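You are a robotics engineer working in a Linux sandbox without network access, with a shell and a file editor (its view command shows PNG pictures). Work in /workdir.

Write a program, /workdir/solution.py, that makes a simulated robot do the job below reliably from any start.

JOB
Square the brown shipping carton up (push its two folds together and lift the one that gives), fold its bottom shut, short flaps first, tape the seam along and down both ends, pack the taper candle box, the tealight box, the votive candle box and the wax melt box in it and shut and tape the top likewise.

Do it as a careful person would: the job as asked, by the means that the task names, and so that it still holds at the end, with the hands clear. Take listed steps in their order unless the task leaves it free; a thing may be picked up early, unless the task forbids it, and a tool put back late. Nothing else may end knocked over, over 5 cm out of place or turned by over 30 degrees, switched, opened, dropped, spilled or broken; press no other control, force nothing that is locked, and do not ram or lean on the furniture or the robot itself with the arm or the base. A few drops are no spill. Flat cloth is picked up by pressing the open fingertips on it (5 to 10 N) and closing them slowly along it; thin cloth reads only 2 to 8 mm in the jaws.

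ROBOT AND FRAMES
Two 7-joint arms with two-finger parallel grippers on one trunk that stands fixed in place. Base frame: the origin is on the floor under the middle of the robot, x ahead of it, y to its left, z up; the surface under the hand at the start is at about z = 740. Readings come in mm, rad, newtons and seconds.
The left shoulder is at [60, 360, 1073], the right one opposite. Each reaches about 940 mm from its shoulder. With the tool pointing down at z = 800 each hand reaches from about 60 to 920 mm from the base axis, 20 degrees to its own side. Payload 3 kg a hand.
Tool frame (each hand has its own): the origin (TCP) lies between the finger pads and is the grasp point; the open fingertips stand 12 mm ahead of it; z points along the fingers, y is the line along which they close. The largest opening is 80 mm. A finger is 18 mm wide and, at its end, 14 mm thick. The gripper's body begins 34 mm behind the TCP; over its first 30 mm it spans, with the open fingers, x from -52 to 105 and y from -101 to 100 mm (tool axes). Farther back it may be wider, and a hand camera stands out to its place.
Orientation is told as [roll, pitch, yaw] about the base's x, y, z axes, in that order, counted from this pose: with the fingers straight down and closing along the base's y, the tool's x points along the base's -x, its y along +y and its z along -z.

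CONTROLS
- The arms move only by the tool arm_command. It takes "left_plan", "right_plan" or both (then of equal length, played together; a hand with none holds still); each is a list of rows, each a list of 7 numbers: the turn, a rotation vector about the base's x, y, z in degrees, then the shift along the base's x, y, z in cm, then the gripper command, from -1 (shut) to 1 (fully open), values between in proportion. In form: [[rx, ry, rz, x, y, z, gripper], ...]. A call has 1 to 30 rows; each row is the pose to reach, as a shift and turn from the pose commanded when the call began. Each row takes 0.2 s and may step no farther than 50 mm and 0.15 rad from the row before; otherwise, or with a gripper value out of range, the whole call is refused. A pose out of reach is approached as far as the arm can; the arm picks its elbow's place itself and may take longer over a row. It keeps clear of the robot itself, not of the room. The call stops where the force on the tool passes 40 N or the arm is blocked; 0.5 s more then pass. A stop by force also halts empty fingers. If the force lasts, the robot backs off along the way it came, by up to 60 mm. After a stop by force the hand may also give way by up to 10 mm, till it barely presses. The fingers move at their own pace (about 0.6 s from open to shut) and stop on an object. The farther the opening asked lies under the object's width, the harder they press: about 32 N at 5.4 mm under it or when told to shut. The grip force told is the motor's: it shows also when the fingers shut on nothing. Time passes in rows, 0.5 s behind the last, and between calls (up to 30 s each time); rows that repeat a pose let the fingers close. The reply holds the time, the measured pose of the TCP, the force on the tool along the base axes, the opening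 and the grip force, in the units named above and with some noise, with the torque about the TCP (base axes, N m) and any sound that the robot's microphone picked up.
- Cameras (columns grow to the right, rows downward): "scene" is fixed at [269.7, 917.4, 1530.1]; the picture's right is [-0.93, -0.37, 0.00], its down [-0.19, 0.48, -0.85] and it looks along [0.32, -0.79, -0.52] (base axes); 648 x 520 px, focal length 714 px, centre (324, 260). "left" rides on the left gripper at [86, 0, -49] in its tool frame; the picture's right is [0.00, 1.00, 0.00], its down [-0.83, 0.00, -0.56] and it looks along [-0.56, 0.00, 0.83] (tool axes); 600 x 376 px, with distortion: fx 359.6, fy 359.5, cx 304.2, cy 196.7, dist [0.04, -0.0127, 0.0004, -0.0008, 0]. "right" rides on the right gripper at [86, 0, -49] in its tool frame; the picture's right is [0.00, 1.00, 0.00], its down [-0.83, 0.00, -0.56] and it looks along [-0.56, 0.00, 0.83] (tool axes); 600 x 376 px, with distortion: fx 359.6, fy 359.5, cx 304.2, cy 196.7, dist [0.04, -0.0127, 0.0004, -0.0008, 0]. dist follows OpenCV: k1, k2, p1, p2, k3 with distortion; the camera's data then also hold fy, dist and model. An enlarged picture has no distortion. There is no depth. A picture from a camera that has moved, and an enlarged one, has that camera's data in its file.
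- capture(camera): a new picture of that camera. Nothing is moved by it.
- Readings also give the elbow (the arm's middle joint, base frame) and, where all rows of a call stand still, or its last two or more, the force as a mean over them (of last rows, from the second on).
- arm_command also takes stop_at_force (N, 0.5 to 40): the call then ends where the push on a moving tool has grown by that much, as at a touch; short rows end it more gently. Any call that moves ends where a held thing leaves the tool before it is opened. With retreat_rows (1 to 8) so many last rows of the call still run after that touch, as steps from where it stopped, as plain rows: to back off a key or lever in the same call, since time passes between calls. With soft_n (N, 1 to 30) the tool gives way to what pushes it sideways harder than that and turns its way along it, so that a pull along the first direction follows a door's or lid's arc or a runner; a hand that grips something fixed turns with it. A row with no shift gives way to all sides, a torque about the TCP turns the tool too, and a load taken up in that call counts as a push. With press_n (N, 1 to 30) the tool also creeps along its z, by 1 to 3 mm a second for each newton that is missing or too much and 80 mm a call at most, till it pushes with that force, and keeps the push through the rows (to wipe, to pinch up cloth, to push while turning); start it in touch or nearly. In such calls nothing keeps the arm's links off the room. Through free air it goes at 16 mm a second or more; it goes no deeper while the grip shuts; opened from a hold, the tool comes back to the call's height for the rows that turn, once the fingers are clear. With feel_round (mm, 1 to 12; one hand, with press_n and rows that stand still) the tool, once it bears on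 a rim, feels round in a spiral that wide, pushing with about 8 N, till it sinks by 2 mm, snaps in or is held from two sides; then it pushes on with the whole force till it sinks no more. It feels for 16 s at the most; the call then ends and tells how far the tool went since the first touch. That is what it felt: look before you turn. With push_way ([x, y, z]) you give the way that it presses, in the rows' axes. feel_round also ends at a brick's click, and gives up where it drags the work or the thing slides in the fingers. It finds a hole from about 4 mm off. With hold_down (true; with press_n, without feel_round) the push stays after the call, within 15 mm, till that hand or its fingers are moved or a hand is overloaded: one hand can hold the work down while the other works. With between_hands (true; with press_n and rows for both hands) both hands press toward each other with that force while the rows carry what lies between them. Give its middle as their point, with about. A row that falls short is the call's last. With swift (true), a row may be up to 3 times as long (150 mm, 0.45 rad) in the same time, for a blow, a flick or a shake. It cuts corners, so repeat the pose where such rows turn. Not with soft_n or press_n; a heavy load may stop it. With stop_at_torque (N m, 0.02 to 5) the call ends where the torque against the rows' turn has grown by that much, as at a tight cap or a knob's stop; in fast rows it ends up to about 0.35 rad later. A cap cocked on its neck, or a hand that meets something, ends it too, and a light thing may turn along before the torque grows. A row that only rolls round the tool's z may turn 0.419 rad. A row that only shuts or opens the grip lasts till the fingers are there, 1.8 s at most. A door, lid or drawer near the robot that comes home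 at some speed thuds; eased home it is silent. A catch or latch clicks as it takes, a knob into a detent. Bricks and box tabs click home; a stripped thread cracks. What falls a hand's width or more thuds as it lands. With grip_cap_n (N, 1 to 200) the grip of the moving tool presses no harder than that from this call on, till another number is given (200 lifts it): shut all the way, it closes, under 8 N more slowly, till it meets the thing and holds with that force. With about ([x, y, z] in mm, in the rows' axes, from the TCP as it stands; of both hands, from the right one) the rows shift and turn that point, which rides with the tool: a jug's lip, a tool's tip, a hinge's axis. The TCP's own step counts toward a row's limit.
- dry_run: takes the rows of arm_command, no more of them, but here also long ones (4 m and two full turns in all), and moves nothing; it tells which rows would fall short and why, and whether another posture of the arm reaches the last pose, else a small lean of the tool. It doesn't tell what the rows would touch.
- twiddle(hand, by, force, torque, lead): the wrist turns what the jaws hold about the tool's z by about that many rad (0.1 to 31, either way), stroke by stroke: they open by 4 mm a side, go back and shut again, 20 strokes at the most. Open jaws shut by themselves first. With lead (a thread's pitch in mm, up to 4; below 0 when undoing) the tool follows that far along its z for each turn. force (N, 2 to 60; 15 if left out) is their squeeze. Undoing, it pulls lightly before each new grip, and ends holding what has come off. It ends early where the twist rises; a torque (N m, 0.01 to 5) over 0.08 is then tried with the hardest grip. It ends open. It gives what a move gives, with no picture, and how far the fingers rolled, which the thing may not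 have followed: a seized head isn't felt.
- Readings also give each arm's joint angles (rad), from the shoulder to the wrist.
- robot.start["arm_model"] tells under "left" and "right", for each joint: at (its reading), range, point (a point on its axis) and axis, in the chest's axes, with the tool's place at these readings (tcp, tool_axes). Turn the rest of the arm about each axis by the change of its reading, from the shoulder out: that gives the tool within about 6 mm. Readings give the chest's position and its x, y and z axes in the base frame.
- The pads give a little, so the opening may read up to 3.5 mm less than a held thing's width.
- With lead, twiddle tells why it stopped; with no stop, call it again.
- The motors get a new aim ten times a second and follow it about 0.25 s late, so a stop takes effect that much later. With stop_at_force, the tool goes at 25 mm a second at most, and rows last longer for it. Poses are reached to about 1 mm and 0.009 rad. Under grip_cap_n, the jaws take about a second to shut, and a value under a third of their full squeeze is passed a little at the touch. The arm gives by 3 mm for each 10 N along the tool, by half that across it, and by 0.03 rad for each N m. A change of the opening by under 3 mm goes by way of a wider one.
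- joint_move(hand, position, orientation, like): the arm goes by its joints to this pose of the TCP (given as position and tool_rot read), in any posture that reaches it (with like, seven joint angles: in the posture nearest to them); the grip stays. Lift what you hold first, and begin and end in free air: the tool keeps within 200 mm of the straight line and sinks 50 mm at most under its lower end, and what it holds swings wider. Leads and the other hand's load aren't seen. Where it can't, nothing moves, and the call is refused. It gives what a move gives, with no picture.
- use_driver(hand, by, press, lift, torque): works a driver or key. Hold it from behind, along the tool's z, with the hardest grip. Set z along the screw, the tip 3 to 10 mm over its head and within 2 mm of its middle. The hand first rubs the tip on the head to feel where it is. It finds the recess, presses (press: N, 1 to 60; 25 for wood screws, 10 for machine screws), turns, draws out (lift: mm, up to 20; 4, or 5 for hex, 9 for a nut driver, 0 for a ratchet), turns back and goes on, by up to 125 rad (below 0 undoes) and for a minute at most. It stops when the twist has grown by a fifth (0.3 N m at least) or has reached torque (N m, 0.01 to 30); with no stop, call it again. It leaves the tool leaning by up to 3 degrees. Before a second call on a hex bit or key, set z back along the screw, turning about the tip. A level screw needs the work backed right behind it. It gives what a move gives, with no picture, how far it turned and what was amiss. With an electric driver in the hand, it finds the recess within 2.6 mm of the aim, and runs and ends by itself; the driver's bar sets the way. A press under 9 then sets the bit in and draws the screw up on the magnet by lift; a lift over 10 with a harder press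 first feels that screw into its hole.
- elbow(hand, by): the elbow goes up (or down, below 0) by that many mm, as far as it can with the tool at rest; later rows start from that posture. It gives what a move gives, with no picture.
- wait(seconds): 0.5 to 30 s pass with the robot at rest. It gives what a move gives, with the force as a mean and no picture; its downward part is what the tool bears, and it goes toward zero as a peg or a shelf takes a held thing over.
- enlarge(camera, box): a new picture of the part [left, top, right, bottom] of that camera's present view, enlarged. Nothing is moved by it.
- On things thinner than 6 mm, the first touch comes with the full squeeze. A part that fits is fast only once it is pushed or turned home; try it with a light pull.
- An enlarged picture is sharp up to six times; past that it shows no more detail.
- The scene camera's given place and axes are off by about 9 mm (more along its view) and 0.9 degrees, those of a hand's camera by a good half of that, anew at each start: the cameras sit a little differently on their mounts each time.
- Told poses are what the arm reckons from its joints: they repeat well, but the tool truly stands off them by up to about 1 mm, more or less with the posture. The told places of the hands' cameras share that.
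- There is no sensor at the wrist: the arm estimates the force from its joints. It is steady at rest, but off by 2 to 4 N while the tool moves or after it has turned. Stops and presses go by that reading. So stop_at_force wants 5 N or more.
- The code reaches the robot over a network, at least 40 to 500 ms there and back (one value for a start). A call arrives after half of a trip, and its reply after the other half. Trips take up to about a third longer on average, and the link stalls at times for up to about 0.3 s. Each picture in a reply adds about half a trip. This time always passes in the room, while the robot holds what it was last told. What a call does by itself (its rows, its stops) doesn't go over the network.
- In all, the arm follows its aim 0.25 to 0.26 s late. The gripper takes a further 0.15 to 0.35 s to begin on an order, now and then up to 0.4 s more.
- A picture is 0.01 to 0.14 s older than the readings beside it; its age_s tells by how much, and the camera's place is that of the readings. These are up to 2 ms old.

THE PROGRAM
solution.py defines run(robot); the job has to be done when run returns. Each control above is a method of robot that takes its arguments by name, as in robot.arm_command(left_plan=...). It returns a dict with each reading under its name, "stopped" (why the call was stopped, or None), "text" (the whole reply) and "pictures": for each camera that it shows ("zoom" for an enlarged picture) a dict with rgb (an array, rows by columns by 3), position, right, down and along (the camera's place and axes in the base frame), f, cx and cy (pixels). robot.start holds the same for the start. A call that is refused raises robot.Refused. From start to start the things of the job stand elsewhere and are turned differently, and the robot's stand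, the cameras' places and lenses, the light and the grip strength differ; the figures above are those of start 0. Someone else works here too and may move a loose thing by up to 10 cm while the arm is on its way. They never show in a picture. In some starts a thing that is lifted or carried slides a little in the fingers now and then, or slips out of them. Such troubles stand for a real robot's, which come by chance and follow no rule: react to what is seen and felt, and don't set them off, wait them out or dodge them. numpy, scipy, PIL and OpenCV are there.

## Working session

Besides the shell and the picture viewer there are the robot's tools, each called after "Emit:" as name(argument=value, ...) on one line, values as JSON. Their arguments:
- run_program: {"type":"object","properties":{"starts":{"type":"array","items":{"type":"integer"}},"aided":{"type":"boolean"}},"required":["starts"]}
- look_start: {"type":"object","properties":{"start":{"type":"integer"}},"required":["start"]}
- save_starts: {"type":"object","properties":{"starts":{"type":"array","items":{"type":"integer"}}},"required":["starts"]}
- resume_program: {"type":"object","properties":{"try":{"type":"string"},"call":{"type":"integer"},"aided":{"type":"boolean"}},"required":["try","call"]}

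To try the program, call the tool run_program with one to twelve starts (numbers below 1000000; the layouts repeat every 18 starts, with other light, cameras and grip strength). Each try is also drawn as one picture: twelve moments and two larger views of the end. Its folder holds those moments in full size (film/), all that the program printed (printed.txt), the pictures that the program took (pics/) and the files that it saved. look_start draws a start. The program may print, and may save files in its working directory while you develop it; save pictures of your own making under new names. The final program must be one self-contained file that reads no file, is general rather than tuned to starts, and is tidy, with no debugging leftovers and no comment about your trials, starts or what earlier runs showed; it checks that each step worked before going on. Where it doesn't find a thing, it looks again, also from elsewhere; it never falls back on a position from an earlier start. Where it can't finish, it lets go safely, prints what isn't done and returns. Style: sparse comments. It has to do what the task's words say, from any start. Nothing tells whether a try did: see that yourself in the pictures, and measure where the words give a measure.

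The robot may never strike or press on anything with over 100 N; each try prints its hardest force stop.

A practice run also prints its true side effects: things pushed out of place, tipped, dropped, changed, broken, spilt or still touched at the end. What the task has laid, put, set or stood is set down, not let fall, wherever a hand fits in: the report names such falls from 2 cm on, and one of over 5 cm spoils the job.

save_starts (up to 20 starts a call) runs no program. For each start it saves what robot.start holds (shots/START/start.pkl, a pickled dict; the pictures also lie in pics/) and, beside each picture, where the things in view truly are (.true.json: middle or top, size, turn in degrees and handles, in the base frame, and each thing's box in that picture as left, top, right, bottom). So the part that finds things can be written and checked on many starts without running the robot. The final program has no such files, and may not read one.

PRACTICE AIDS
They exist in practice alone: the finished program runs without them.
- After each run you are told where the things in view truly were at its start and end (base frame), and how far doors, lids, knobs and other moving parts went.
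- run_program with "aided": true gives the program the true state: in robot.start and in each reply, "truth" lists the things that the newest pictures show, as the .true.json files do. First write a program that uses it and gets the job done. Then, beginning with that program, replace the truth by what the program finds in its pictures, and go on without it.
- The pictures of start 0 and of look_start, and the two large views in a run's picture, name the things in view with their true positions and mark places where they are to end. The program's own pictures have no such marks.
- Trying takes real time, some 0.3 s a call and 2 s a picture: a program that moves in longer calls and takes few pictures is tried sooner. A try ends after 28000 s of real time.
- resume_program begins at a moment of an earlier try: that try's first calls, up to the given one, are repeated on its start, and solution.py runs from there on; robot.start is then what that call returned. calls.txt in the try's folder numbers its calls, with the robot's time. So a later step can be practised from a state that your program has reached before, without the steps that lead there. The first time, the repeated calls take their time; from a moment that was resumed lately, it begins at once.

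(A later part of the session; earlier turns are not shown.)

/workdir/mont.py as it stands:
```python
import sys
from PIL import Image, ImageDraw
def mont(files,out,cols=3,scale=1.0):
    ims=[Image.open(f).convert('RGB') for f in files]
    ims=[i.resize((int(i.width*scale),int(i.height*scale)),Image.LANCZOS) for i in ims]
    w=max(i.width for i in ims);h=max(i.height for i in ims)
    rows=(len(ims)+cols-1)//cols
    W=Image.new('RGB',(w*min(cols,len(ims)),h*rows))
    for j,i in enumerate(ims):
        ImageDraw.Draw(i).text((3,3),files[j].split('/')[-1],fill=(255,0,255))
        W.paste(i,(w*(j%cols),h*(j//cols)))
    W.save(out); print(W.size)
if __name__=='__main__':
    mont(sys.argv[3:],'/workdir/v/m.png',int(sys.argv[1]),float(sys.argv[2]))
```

Emit:
run_program(starts=[0,1,4,10,12,14], aided=true)

```text
start 0: the program ran to its end; ended at 23 s after 16 calls; force stops 0; side effects: none; picture: runs/054_start0/film.png
truly, at the start (base frame, mm): brown shipping carton middle [544.0, 7.0, 742.0], turned -84.0 degrees; taper candle box middle [551.0, -375.0, 753.0], turned -147.0 degrees; brown shipping carton inside top [499.0, 2.0, 828.0], turned -84.0 degrees; tealight box middle [852.0, -373.0, 757.0], turned -140.0 degrees; votive candle box middle [796.0, -227.0, 761.0], turned 64.0 degrees; wax melt box middle [710.0, -389.0, 754.0], turned -67.0 degrees; brown shipping carton left wall middle [540.0, 42.0, 749.0], turned to 2.0 degrees (shut 90.0, open 0.0); brown shipping carton left top flap middle [630.0, 51.0, 749.0], turned to 0.0 degrees (shut 90.0, open 0.0); brown shipping carton left bottom flap middle [451.0, 33.0, 749.0], turned to 0.0 degrees (shut 90.0, open 0.0); brown shipping carton front top flap middle [637.0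, 16.0, 742.0], turned to 0.0 degrees (shut 90.0, open 0.0); brown shipping carton front bottom flap middle [450.0, -2.0, 742.0], turned to 0.0 degrees (shut 90.0, open 0.0); brown shipping carton right bottom flap middle [474.0, -206.0, 745.0], turned to -0.0 degrees (shut 90.0, open 0.0); brown shipping carton back bottom flap middle [467.0, -171.0, 752.0], turned to 0.0 degrees (shut 90.0, open 0.0); brown shipping carton right wall middle [564.0, -197.0, 745.0], turned to 2.0 degrees (shut 90.0, open 0.0); brown shipping carton back wall middle [560.0, -162.0, 752.0], turned to 178.0 degrees (shut 90.0, open 0.0); brown shipping carton back top flap middle [654.0, -153.0, 752.0], turned to 0.0 degrees (shut 90.0, open 0.0)
truly, at the end (base frame, mm): brown shipping carton middle [544.0, 7.0, 742.0], turned -84.0 degrees; taper candle box middle [551.0, -375.0, 753.0], turned -147.0 degrees; brown shipping carton inside top [499.0, 2.0, 828.0], turned -84.0 degrees; tealight box middle [852.0, -373.0, 757.0], turned -140.0 degrees; votive candle box middle [796.0, -227.0, 761.0], turned 64.0 degrees; wax melt box middle [710.0, -389.0, 754.0], turned -67.0 degrees; brown shipping carton back top flap middle [654.0, -153.0, 752.0], turned to 0.0 degrees (shut 90.0, open 0.0); brown shipping carton left top flap middle [630.0, 51.0, 749.0], turned to 0.0 degrees (shut 90.0, open 0.0); brown shipping carton back wall middle [560.0, -162.0, 752.0], turned to 178.0 degrees (shut 90.0, open 0.0); brown shipping carton left wall middle [540.0, 42.0, 749.0], turned to 2.0 degrees (shut 90.0, open 0.0); brown shipping carton front top flap middle [637.0, 16.0, 742.0], turned to 0.0 degrees (shut 90.0, open 0.0); brown shipping carton back bottom flap middle [467.0, -171.0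, 752.0], turned to 0.0 degrees (shut 90.0, open 0.0); red tape gun middle [887.0, 175.0, 769.0], turned -79.0 degrees; brown shipping carton left bottom flap middle [451.0, 33.0, 749.0], turned to 0.0 degrees (shut 90.0, open 0.0); brown shipping carton front bottom flap middle [450.0, -2.0, 742.0], turned to 0.0 degrees (shut 90.0, open 0.0)
truly, parts that move: brown shipping carton left wall turns from 90 (shut) to 0 (open) degrees: 2 at the start, 2 to 2 on the way, 2 at the end; brown shipping carton left top flap turns from 90 (shut) to 0 (open) degrees: 0 at the start, 0 to 0 on the way, 0 at the end; brown shipping carton left bottom flap turns from 90 (shut) to 0 (open) degrees: 0 at the start, 0 to 0 on the way, 0 at the end; brown shipping carton front top flap turns from 90 (shut) to 0 (open) degrees: 0 at the start, 0 to 0 on the way, 0 at the end; brown shipping carton front bottom flap turns from 90 (shut) to 0 (open) degrees: 0 at the start, 0 to 0 on the way, 0 at the end; brown shipping carton right bottom flap turns from 90 (shut) to 0 (open) degrees: -0 at the start, -0 to -0 on the way, -0 at the end; brown shipping carton back bottom flap turns from 90 (shut) to 0 (open) degrees: 0 at the start, 0 to 0 on the way, 0 at the end; brown shipping carton right wall turns from 90 (shut) to 0 (open) degrees: 2 at the start, 2 to 2 on the way, 2 at the end

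start 1: the program ran to its end; ended at 24 s after 16 calls; force stops 0; side effects: none; picture: runs/054_start1/film.png
truly, at the start (base frame, mm): brown shipping carton middle [396.0, 19.0, 742.0], turned -81.0 degrees; taper candle box middle [392.0, -411.0, 753.0], turned -147.0 degrees; brown shipping carton inside top [352.0, 12.0, 828.0], turned -81.0 degrees; tealight box middle [688.0, -181.0, 757.0], turned -116.0 degrees; votive candle box middle [737.0, -352.0, 761.0], turned 109.0 degrees; wax melt box middle [526.0, -518.0, 754.0], turned 88.0 degrees; brown shipping carton left top flap middle [480.0, 67.0, 749.0], turned to 0.0 degrees (shut 90.0, open 0.0); brown shipping carton front top flap middle [489.0, 33.0, 742.0], turned to 0.0 degrees (shut 90.0, open 0.0); brown shipping carton left wall middle [391.0, 54.0, 749.0], turned to 2.0 degrees (shut 90.0, open 0.0); brown shipping carton left bottom flap middle [302.0, 40.0, 749.0], turned to 0.0 degrees (shut 90.0, open 0.0); brown shipping carton front bottom flap middle [304.0, 5.0, 742.0], turned to 0.0 degrees (shut 90.0, open 0.0); brown shipping carton back top flap middle [515.0, -135.0, 752.0], turned to 0.0 degrees (shut 90.0, open 0.0); red tape gun middle [684.0, 223.0, 769.0], turned -84.0 degrees; brown shipping carton back wall middle [422.0, -149.0, 752.0], turned to 178.0 degrees (shut 90.0, open 0.0); brown shipping carton right top flap middle [516.0, -170.0, 745.0], turned to -0.0 degrees (shut 90.0, open 0.0); brown shipping carton right wall middle [427.0, -184.0, 745.0], turned to 2.0 degrees (shut 90.0, open 0.0)
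truly, at the end (base frame, mm): brown shipping carton middle [396.0, 19.0, 742.0], turned -81.0 degrees; taper candle box middle [392.0, -411.0, 753.0], turned -147.0 degrees; brown shipping carton inside top [352.0, 12.0, 828.0], turned -81.0 degrees; tealight box middle [688.0, -181.0, 757.0], turned -116.0 degrees; votive candle box middle [737.0, -352.0, 761.0], turned 109.0 degrees; wax melt box middle [526.0, -518.0, 754.0], turned 88.0 degrees; red tape gun middle [684.0, 223.0, 769.0], turned -84.0 degrees; brown shipping carton back top flap middle [515.0, -135.0, 752.0], turned to 0.0 degrees (shut 90.0, open 0.0); brown shipping carton left top flap middle [480.0, 67.0, 749.0], turned to 0.0 degrees (shut 90.0, open 0.0); brown shipping carton front top flap middle [489.0, 33.0, 742.0], turned to 0.0 degrees (shut 90.0, open 0.0); brown shipping carton back wall middle [422.0, -149.0, 752.0], turned to 178.0 degrees (shut 90.0, open 0.0); carton leaflet middle [939.0, -57.0, 873.0], turned -94.0 degrees
truly, parts that move: brown shipping carton left top flap turns from 90 (shut) to 0 (open) degrees: 0 at the start, 0 to 0 on the way, 0 at the end; brown shipping carton front top flap turns from 90 (shut) to 0 (open) degrees: 0 at the start, 0 to 0 on the way, 0 at the end; brown shipping carton left wall turns from 90 (shut) to 0 (open) degrees: 2 at the start, 2 to 2 on the way, 2 at the end; brown shipping carton left bottom flap turns from 90 (shut) to 0 (open) degrees: 0 at the start, 0 to 0 on the way, 0 at the end; brown shipping carton front bottom flap turns from 90 (shut) to 0 (open) degrees: 0 at the start, 0 to 0 on the way, 0 at the end; brown shipping carton back top flap turns from 90 (shut) to 0 (open) degrees: 0 at the start, 0 to 0 on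 the way, 0 at the end; brown shipping carton back wall turns from 90 (shut) to 0 (open) degrees: 178 at the start, 178 to 178 on the way, 178 at the end; brown shipping carton right top flap turns from 90 (shut) to 0 (open) degrees: -0 at the start, -0 to -0 on the way, -0 at the end

start 4: the program ran to its end; ended at 15 s after 14 calls; force stops 0; side effects: none; picture: runs/054_start4/film.png
truly, at the start (base frame, mm): brown shipping carton middle [530.0, 105.0, 742.0], turned -90.0 degrees; taper candle box middle [564.0, -319.0, 753.0], turned 118.0 degrees; brown shipping carton inside top [485.0, 105.0, 828.0], turned -90.0 degrees; tealight box middle [818.0, -17.0, 757.0], turned 93.0 degrees; votive candle box middle [725.0, -66.0, 761.0], turned -173.0 degrees; wax melt box middle [702.0, -293.0, 754.0], turned 58.0 degrees; brown shipping carton left wall middle [530.0, 140.0, 749.0], turned to 2.0 degrees (shut 90.0, open 0.0); brown shipping carton left bottom flap middle [440.0, 140.0, 749.0], turned to 0.0 degrees (shut 90.0, open 0.0); brown shipping carton front bottom flap middle [436.0, 105.0, 742.0], turned to 0.0 degrees (shut 90.0, open 0.0); brown shipping carton left top flap middle [620.0, 140.0, 749.0], turned to 0.0 degrees (shut 90.0, open 0.0); brown shipping carton front top flap middle [624.0, 105.0, 742.0], turned to 0.0 degrees (shut 90.0, open 0.0); brown shipping carton back wall middle [530.0, -65.0, 752.0], turned to 178.0 degrees (shut 90.0, open 0.0); brown shipping carton back bottom flap middle [436.0, -65.0, 752.0], turned to 0.0 degrees (shut 90.0, open 0.0); red tape gun middle [754.0, 271.0, 769.0], turned -80.0 degrees; brown shipping carton back top flap middle [624.0, -65.0, 752.0], turned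 to 0.0 degrees (shut 90.0, open 0.0); brown shipping carton right top flap middle [620.0, -100.0, 745.0], turned to -0.0 degrees (shut 90.0, open 0.0)
truly, at the end (base frame, mm): brown shipping carton middle [530.0, 105.0, 742.0], turned -90.0 degrees; taper candle box middle [564.0, -319.0, 753.0], turned 118.0 degrees; brown shipping carton inside top [485.0, 105.0, 828.0], turned -90.0 degrees; tealight box middle [818.0, -17.0, 757.0], turned 93.0 degrees; votive candle box middle [725.0, -66.0, 761.0], turned -173.0 degrees; wax melt box middle [702.0, -293.0, 754.0], turned 58.0 degrees; brown shipping carton left top flap middle [620.0, 140.0, 749.0], turned to 0.0 degrees (shut 90.0, open 0.0); brown shipping carton front top flap middle [624.0, 105.0, 742.0], turned to 0.0 degrees (shut 90.0, open 0.0); red tape gun middle [754.0, 271.0, 769.0], turned -80.0 degrees; brown shipping carton left wall middle [530.0, 140.0, 749.0], turned to 2.0 degrees (shut 90.0, open 0.0); brown shipping carton right top flap middle [620.0, -100.0, 745.0], turned to -0.0 degrees (shut 90.0, open 0.0); brown shipping carton back top flap middle [624.0, -65.0, 752.0], turned to 0.0 degrees (shut 90.0, open 0.0); brown shipping carton right wall middle [530.0, -100.0, 745.0], turned to 2.0 degrees (shut 90.0, open 0.0); brown shipping carton back wall middle [530.0, -65.0, 752.0], turned to 178.0 degrees (shut 90.0, open 0.0); brown shipping carton left bottom flap middle [440.0, 140.0, 749.0], turned to 0.0 degrees (shut 90.0, open 0.0); brown shipping carton front bottom flap middle [436.0, 105.0, 742.0], turned to 0.0 degrees (shut 90.0, open 0.0)
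truly, parts that move: brown shipping carton left wall turns from 90 (shut) to 0 (open) degrees: 2 at the start, 2 to 2 on the way, 2 at the end; brown shipping carton left bottom flap turns from 90 (shut) to 0 (open) degrees: 0 at the start, 0 to 0 on the way, 0 at the end; brown shipping carton front bottom flap turns from 90 (shut) to 0 (open) degrees: 0 at the start, 0 to 0 on the way, 0 at the end; brown shipping carton left top flap turns from 90 (shut) to 0 (open) degrees: 0 at the start, 0 to 0 on the way, 0 at the end; brown shipping carton front top flap turns from 90 (shut) to 0 (open) degrees: 0 at the start, 0 to 0 on the way, 0 at the end; brown shipping carton back wall turns from 90 (shut) to 0 (open) degrees: 178 at the start, 178 to 178 on the way, 178 at the end; brown shipping carton back bottom flap turns from 90 (shut) to 0 (open) degrees: 0 at the start, 0 to 0 on the way, 0 at the end; brown shipping carton back top flap turns from 90 (shut) to 0 (open) degrees: 0 at the start, 0 to 0 on the way, 0 at the end

start 10: the program ran to its end; ended at 15 s after 14 calls; force stops 0; side effects: none; picture: runs/054_start10/film.png
truly, at the start (base frame, mm): brown shipping carton middle [504.0, 92.0, 742.0], turned -90.0 degrees; taper candle box middle [544.0, -382.0, 753.0], turned 136.0 degrees; brown shipping carton inside top [460.0, 92.0, 829.0], turned -90.0 degrees; tealight box middle [792.0, -183.0, 757.0], turned 134.0 degrees; votive candle box middle [824.0, -326.0, 761.0], turned 159.0 degrees; wax melt box middle [617.0, -507.0, 754.0], turned -165.0 degrees; brown shipping carton left top flap middle [594.0, 128.0, 749.0], turned to 0.0 degrees (shut 90.0, open 0.0); brown shipping carton front top flap middle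 [598.0, 92.0, 742.0], turned to -0.0 degrees (shut 90.0, open 0.0); brown shipping carton left wall middle [504.0, 127.0, 749.0], turned to 2.0 degrees (shut 90.0, open 0.0); red tape gun middle [754.0, 171.0, 769.0], turned -80.0 degrees; brown shipping carton left bottom flap middle [414.0, 127.0, 749.0], turned to 0.0 degrees (shut 90.0, open 0.0); brown shipping carton front bottom flap middle [410.0, 92.0, 742.0], turned to -0.0 degrees (shut 90.0, open 0.0); brown shipping carton back top flap middle [598.0, -77.0, 752.0], turned to 0.0 degrees (shut 90.0, open 0.0); brown shipping carton back wall middle [505.0, -78.0, 752.0], turned to 178.0 degrees (shut 90.0, open 0.0); brown shipping carton right top flap middle [595.0, -113.0, 745.0], turned to -0.0 degrees (shut 90.0, open 0.0); brown shipping carton back bottom flap middle [411.0, -78.0, 752.0], turned to 0.0 degrees (shut 90.0, open 0.0)
truly, at the end (base frame, mm): brown shipping carton middle [504.0, 92.0, 742.0], turned -90.0 degrees; taper candle box middle [544.0, -382.0, 753.0], turned 136.0 degrees; brown shipping carton inside top [460.0, 92.0, 829.0], turned -90.0 degrees; tealight box middle [792.0, -183.0, 757.0], turned 134.0 degrees; votive candle box middle [824.0, -326.0, 761.0], turned 159.0 degrees; wax melt box middle [617.0, -507.0, 754.0], turned -165.0 degrees; red tape gun middle [754.0, 171.0, 769.0], turned -80.0 degrees; brown shipping carton left top flap middle [594.0, 128.0, 749.0], turned to 0.0 degrees (shut 90.0, open 0.0); brown shipping carton front top flap middle [598.0, 92.0, 742.0], turned to -0.0 degrees (shut 90.0, open 0.0); brown shipping carton left wall middle [504.0, 127.0, 749.0], turned to 2.0 degrees (shut 90.0, open 0.0); brown shipping carton right top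 flap middle [595.0, -113.0, 745.0], turned to -0.0 degrees (shut 90.0, open 0.0); brown shipping carton back top flap middle [598.0, -77.0, 752.0], turned to 0.0 degrees (shut 90.0, open 0.0); brown shipping carton right wall middle [505.0, -113.0, 745.0], turned to 2.0 degrees (shut 90.0, open 0.0); brown shipping carton back wall middle [505.0, -78.0, 752.0], turned to 178.0 degrees (shut 90.0, open 0.0); brown shipping carton left bottom flap middle [414.0, 127.0, 749.0], turned to 0.0 degrees (shut 90.0, open 0.0); brown shipping carton front bottom flap middle [410.0, 92.0, 742.0], turned to -0.0 degrees (shut 90.0, open 0.0)
truly, parts that move: brown shipping carton left top flap turns from 90 (shut) to 0 (open) degrees: 0 at the start, 0 to 0 on the way, 0 at the end; brown shipping carton front top flap turns from 90 (shut) to 0 (open) degrees: -0 at the start, -0 to -0 on the way, -0 at the end; brown shipping carton left wall turns from 90 (shut) to 0 (open) degrees: 2 at the start, 2 to 2 on the way, 2 at the end; brown shipping carton left bottom flap turns from 90 (shut) to 0 (open) degrees: 0 at the start, 0 to 0 on the way, 0 at the end; brown shipping carton front bottom flap turns from 90 (shut) to 0 (open) degrees: -0 at the start, -0 to -0 on the way, -0 at the end; brown shipping carton back top flap turns from 90 (shut) to 0 (open) degrees: 0 at the start, 0 to 0 on the way, 0 at the end; brown shipping carton back wall turns from 90 (shut) to 0 (open) degrees: 178 at the start, 178 to 178 on the way, 178 at the end; brown shipping carton right top flap turns from 90 (shut) to 0 (open) degrees: -0 at the start, -0 to -0 on the way, -0 at the end

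start 12: the program ran to its end; ended at 14 s after 14 calls; force stops 0; side effects: none; picture: runs/054_start12/film.png
truly, at the start (base frame, mm): taper candle box middle [591.0, -30.0, 753.0], turned 26.0 degrees; brown shipping carton inside top [554.0, 181.0, 829.0], turned 89.0 degrees; tealight box middle [769.0, -303.0, 757.0], turned -178.0 degrees; votive candle box middle [535.0, -224.0, 761.0], turned 67.0 degrees; wax melt box middle [824.0, -206.0, 754.0], turned -116.0 degrees; brown shipping carton back bottom flap middle [606.0, 350.0, 752.0], turned to 0.0 degrees (shut 90.0, open 0.0); brown shipping carton back wall middle [512.0, 352.0, 752.0], turned to 178.0 degrees (shut 90.0, open 0.0); brown shipping carton back top flap middle [419.0, 353.0, 752.0], turned to 0.0 degrees (shut 90.0, open 0.0); red tape gun middle [754.0, 271.0, 769.0], turned -80.0 degrees; brown shipping carton front bottom flap middle [604.0, 180.0, 742.0], turned to -0.0 degrees (shut 90.0, open 0.0); brown shipping carton left bottom flap middle [599.0, 145.0, 749.0], turned to 0.0 degrees (shut 90.0, open 0.0); brown shipping carton left wall middle [509.0, 147.0, 749.0], turned to 2.0 degrees (shut 90.0, open 0.0); brown shipping carton front top flap middle [416.0, 183.0, 742.0], turned to -0.0 degrees (shut 90.0, open 0.0); brown shipping carton left top flap middle [419.0, 148.0, 749.0], turned to 0.0 degrees (shut 90.0, open 0.0)
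truly, at the end (base frame, mm): brown shipping carton middle [510.0, 182.0, 742.0], turned 89.0 degrees; taper candle box middle [591.0, -30.0, 753.0], turned 26.0 degrees; brown shipping carton inside top [554.0, 181.0, 829.0], turned 89.0 degrees; tealight box middle [769.0, -303.0, 757.0], turned -178.0 degrees; votive candle box middle [535.0, -224.0, 761.0], turned 67.0 degrees; wax melt box middle [824.0, -206.0, 754.0], turned -116.0 degrees; brown shipping carton left bottom flap middle [599.0, 145.0, 749.0], turned to 0.0 degrees (shut 90.0, open 0.0); brown shipping carton front bottom flap middle [604.0, 180.0, 742.0], turned to -0.0 degrees (shut 90.0, open 0.0); red tape gun middle [754.0, 271.0, 769.0], turned -80.0 degrees; brown shipping carton left wall middle [509.0, 147.0, 749.0], turned to 2.0 degrees (shut 90.0, open 0.0); brown shipping carton back bottom flap middle [606.0, 350.0, 752.0], turned to 0.0 degrees (shut 90.0, open 0.0); brown shipping carton left top flap middle [419.0, 148.0, 749.0], turned to 0.0 degrees (shut 90.0, open 0.0); brown shipping carton back wall middle [512.0, 352.0, 752.0], turned to 178.0 degrees (shut 90.0, open 0.0); brown shipping carton front top flap middle [416.0, 183.0, 742.0], turned to -0.0 degrees (shut 90.0, open 0.0)
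truly, parts that move: brown shipping carton back bottom flap turns from 90 (shut) to 0 (open) degrees: 0 at the start, 0 to 0 on the way, 0 at the end; brown shipping carton back wall turns from 90 (shut) to 0 (open) degrees: 178 at the start, 178 to 178 on the way, 178 at the end; brown shipping carton back top flap turns from 90 (shut) to 0 (open) degrees: 0 at the start, 0 to 0 on the way, 0 at the end; brown shipping carton front bottom flap turns from 90 (shut) to 0 (open) degrees: -0 at the start, -0 to -0 on the way, -0 at the end; brown shipping carton left bottom flap turns from 90 (shut) to 0 (open) degrees: 0 at the start, 0 to 0 on the way, 0 at the end; brown shipping carton left wall turns from 90 (shut) to 0 (open) degrees: 2 at the start, 2 to 2 on the way, 2 at the end; brown shipping carton front top flap turns from 90 (shut) to 0 (open) degrees: -0 at the start, -0 to -0 on the way, -0 at the end; brown shipping carton left top flap turns from 90 (shut) to 0 (open) degrees: 0 at the start, 0 to 0 on the way, 0 at the end

start 14: the program ran to its end; ended at 16 s after 16 calls; force stops 0; side effects: none; picture: runs/054_start14/film.png
truly, at the start (base frame, mm): brown shipping carton middle [592.0, 82.0, 742.0], turned -82.0 degrees; taper candle box middle [506.0, -334.0, 753.0], turned -123.0 degrees; brown shipping carton inside top [548.0, 76.0, 828.0], turned -82.0 degrees; tealight box middle [885.0, -47.0, 757.0], turned -78.0 degrees; votive candle box middle [652.0, -313.0, 761.0], turned 19.0 degrees; wax melt box middle [739.0, -420.0, 754.0], turned -95.0 degrees; brown shipping carton left bottom flap middle [498.0, 104.0, 749.0], turned to 0.0 degrees (shut 90.0, open 0.0); brown shipping carton left wall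 middle [587.0, 116.0, 749.0], turned to 2.0 degrees (shut 90.0, open 0.0); brown shipping carton front bottom flap middle [499.0, 69.0, 742.0], turned to 0.0 degrees (shut 90.0, open 0.0); brown shipping carton left top flap middle [676.0, 128.0, 749.0], turned to 0.0 degrees (shut 90.0, open 0.0); brown shipping carton front top flap middle [685.0, 94.0, 742.0], turned to 0.0 degrees (shut 90.0, open 0.0); brown shipping carton right bottom flap middle [530.0, -134.0, 745.0], turned to -0.0 degrees (shut 90.0, open 0.0); brown shipping carton right wall middle [619.0, -122.0, 745.0], turned to 2.0 degrees (shut 90.0, open 0.0); brown shipping carton back bottom flap middle [522.0, -99.0, 752.0], turned to 0.0 degrees (shut 90.0, open 0.0); brown shipping carton back wall middle [615.0, -87.0, 752.0], turned to 178.0 degrees (shut 90.0, open 0.0); brown shipping carton right top flap middle [708.0, -110.0, 745.0], turned to -0.0 degrees (shut 90.0, open 0.0)
truly, at the end (base frame, mm): brown shipping carton middle [592.0, 82.0, 742.0], turned -82.0 degrees; taper candle box middle [506.0, -334.0, 753.0], turned -123.0 degrees; brown shipping carton inside top [548.0, 76.0, 828.0], turned -82.0 degrees; tealight box middle [885.0, -47.0, 757.0], turned -78.0 degrees; votive candle box middle [652.0, -313.0, 761.0], turned 19.0 degrees; wax melt box middle [739.0, -420.0, 754.0], turned -95.0 degrees; brown shipping carton left top flap middle [676.0, 128.0, 749.0], turned to 0.0 degrees (shut 90.0, open 0.0); brown shipping carton left wall middle [587.0, 116.0, 749.0], turned to 2.0 degrees (shut 90.0, open 0.0); brown shipping carton front top flap middle [685.0, 94.0, 742.0], turned to 0.0 degrees (shut 90.0, open 0.0); brown shipping carton right wall middle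 [619.0, -122.0, 745.0], turned to 2.0 degrees (shut 90.0, open 0.0); brown shipping carton back wall middle [615.0, -87.0, 752.0], turned to 178.0 degrees (shut 90.0, open 0.0); brown shipping carton left bottom flap middle [498.0, 104.0, 749.0], turned to 0.0 degrees (shut 90.0, open 0.0); brown shipping carton right top flap middle [708.0, -110.0, 745.0], turned to -0.0 degrees (shut 90.0, open 0.0); brown shipping carton right bottom flap middle [530.0, -134.0, 745.0], turned to -0.0 degrees (shut 90.0, open 0.0); brown shipping carton back top flap middle [708.0, -74.0, 752.0], turned to 0.0 degrees (shut 90.0, open 0.0); brown shipping carton front bottom flap middle [499.0, 69.0, 742.0], turned to 0.0 degrees (shut 90.0, open 0.0)
truly, parts that move: brown shipping carton left bottom flap turns from 90 (shut) to 0 (open) degrees: 0 at the start, 0 to 0 on the way, 0 at the end; brown shipping carton left wall turns from 90 (shut) to 0 (open) degrees: 2 at the start, 2 to 2 on the way, 2 at the end; brown shipping carton front bottom flap turns from 90 (shut) to 0 (open) degrees: 0 at the start, 0 to 0 on the way, 0 at the end; brown shipping carton left top flap turns from 90 (shut) to 0 (open) degrees: 0 at the start, 0 to 0 on the way, 0 at the end; brown shipping carton front top flap turns from 90 (shut) to 0 (open) degrees: 0 at the start, 0 to 0 on the way, 0 at the end; brown shipping carton right bottom flap turns from 90 (shut) to 0 (open) degrees: -0 at the start, -0 to -0 on the way, -0 at the end; brown shipping carton right wall turns from 90 (shut) to 0 (open) degrees: 2 at the start, 2 to 2 on the way, 2 at the end; brown shipping carton back bottom flap turns from 90 (shut) to 0 (open) degrees: 0 at the start, 0 to 0 on the way, 0 at the end
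```

```bash
cd /workdir; ls -d --time-style=full-iso -l runs/05[4-9]*/printed.txt runs/05[4-9]*/solution.py | cut -c30-; python3 mont.py 4 0.7 $(ls runs/054*/pics/*[te][ft].png runs/054*/pics/*ght.png runs/055*/pics/*t.png | sort -u)
```

```text
0 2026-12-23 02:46:56.939433272 +0000 runs/054_start0/printed.txt
4 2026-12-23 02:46:56.325106513 +0000 runs/054_start0/solution.py
0 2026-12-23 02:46:56.968456433 +0000 runs/054_start1/printed.txt
4 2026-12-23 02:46:56.445290469 +0000 runs/054_start1/solution.py
0 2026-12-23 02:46:54.708887157 +0000 runs/054_start10/printed.txt
4 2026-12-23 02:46:54.177800087 +0000 runs/054_start10/solution.py
0 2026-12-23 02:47:21.772468664 +0000 runs/054_start12/printed.txt
4 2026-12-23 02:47:21.115339054 +0000 runs/054_start12/solution.py
0 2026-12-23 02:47:19.896949832 +0000 runs/054_start14/printed.txt
4 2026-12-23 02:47:19.319377969 +0000 runs/054_start14/solution.py
0 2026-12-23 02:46:56.023640057 +0000 runs/054_start4/printed.txt
4 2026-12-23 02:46:55.427833701 +0000 runs/054_start4/solution.py
(1680, 2104)ls: cannot access 'runs/054*/pics/*[te][ft].png': No such file or directory
ls: cannot access 'runs/055*/pics/*t.png': No such file or directory
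```

```bash
cd /workdir && ls && wc -l src/*.py && cat mk
```

```text
__pycache__
b
dev
mk
mont.py
pics
runs
shots
solution.py
src
start0
v
  136 src/a_base.py
  173 src/b_arms.py
  440 src/d_job.py
   79 src/t_truth.py
   17 src/z_dev.py
  845 total
#!/bin/bash
cd /workdir; (cat src/a_base.py src/b_arms.py ${EYES:-src/t_truth.py} src/d_job.py src/z_dev.py; 
if [ -n "$LAY" ]; then python3 -c "
import sys; sys.path.insert(0,'dev'); from layouts import things
print('KNOWN =', {n:dict(centre=t['centre'],yaw=t['yaw']) for n,t in things($LAY).items() if 'box' in n or 'gun' in n})"; else echo 'KNOWN = {}'; fi; cat -) > solution.py; python3 -m py_compile solution.py
```

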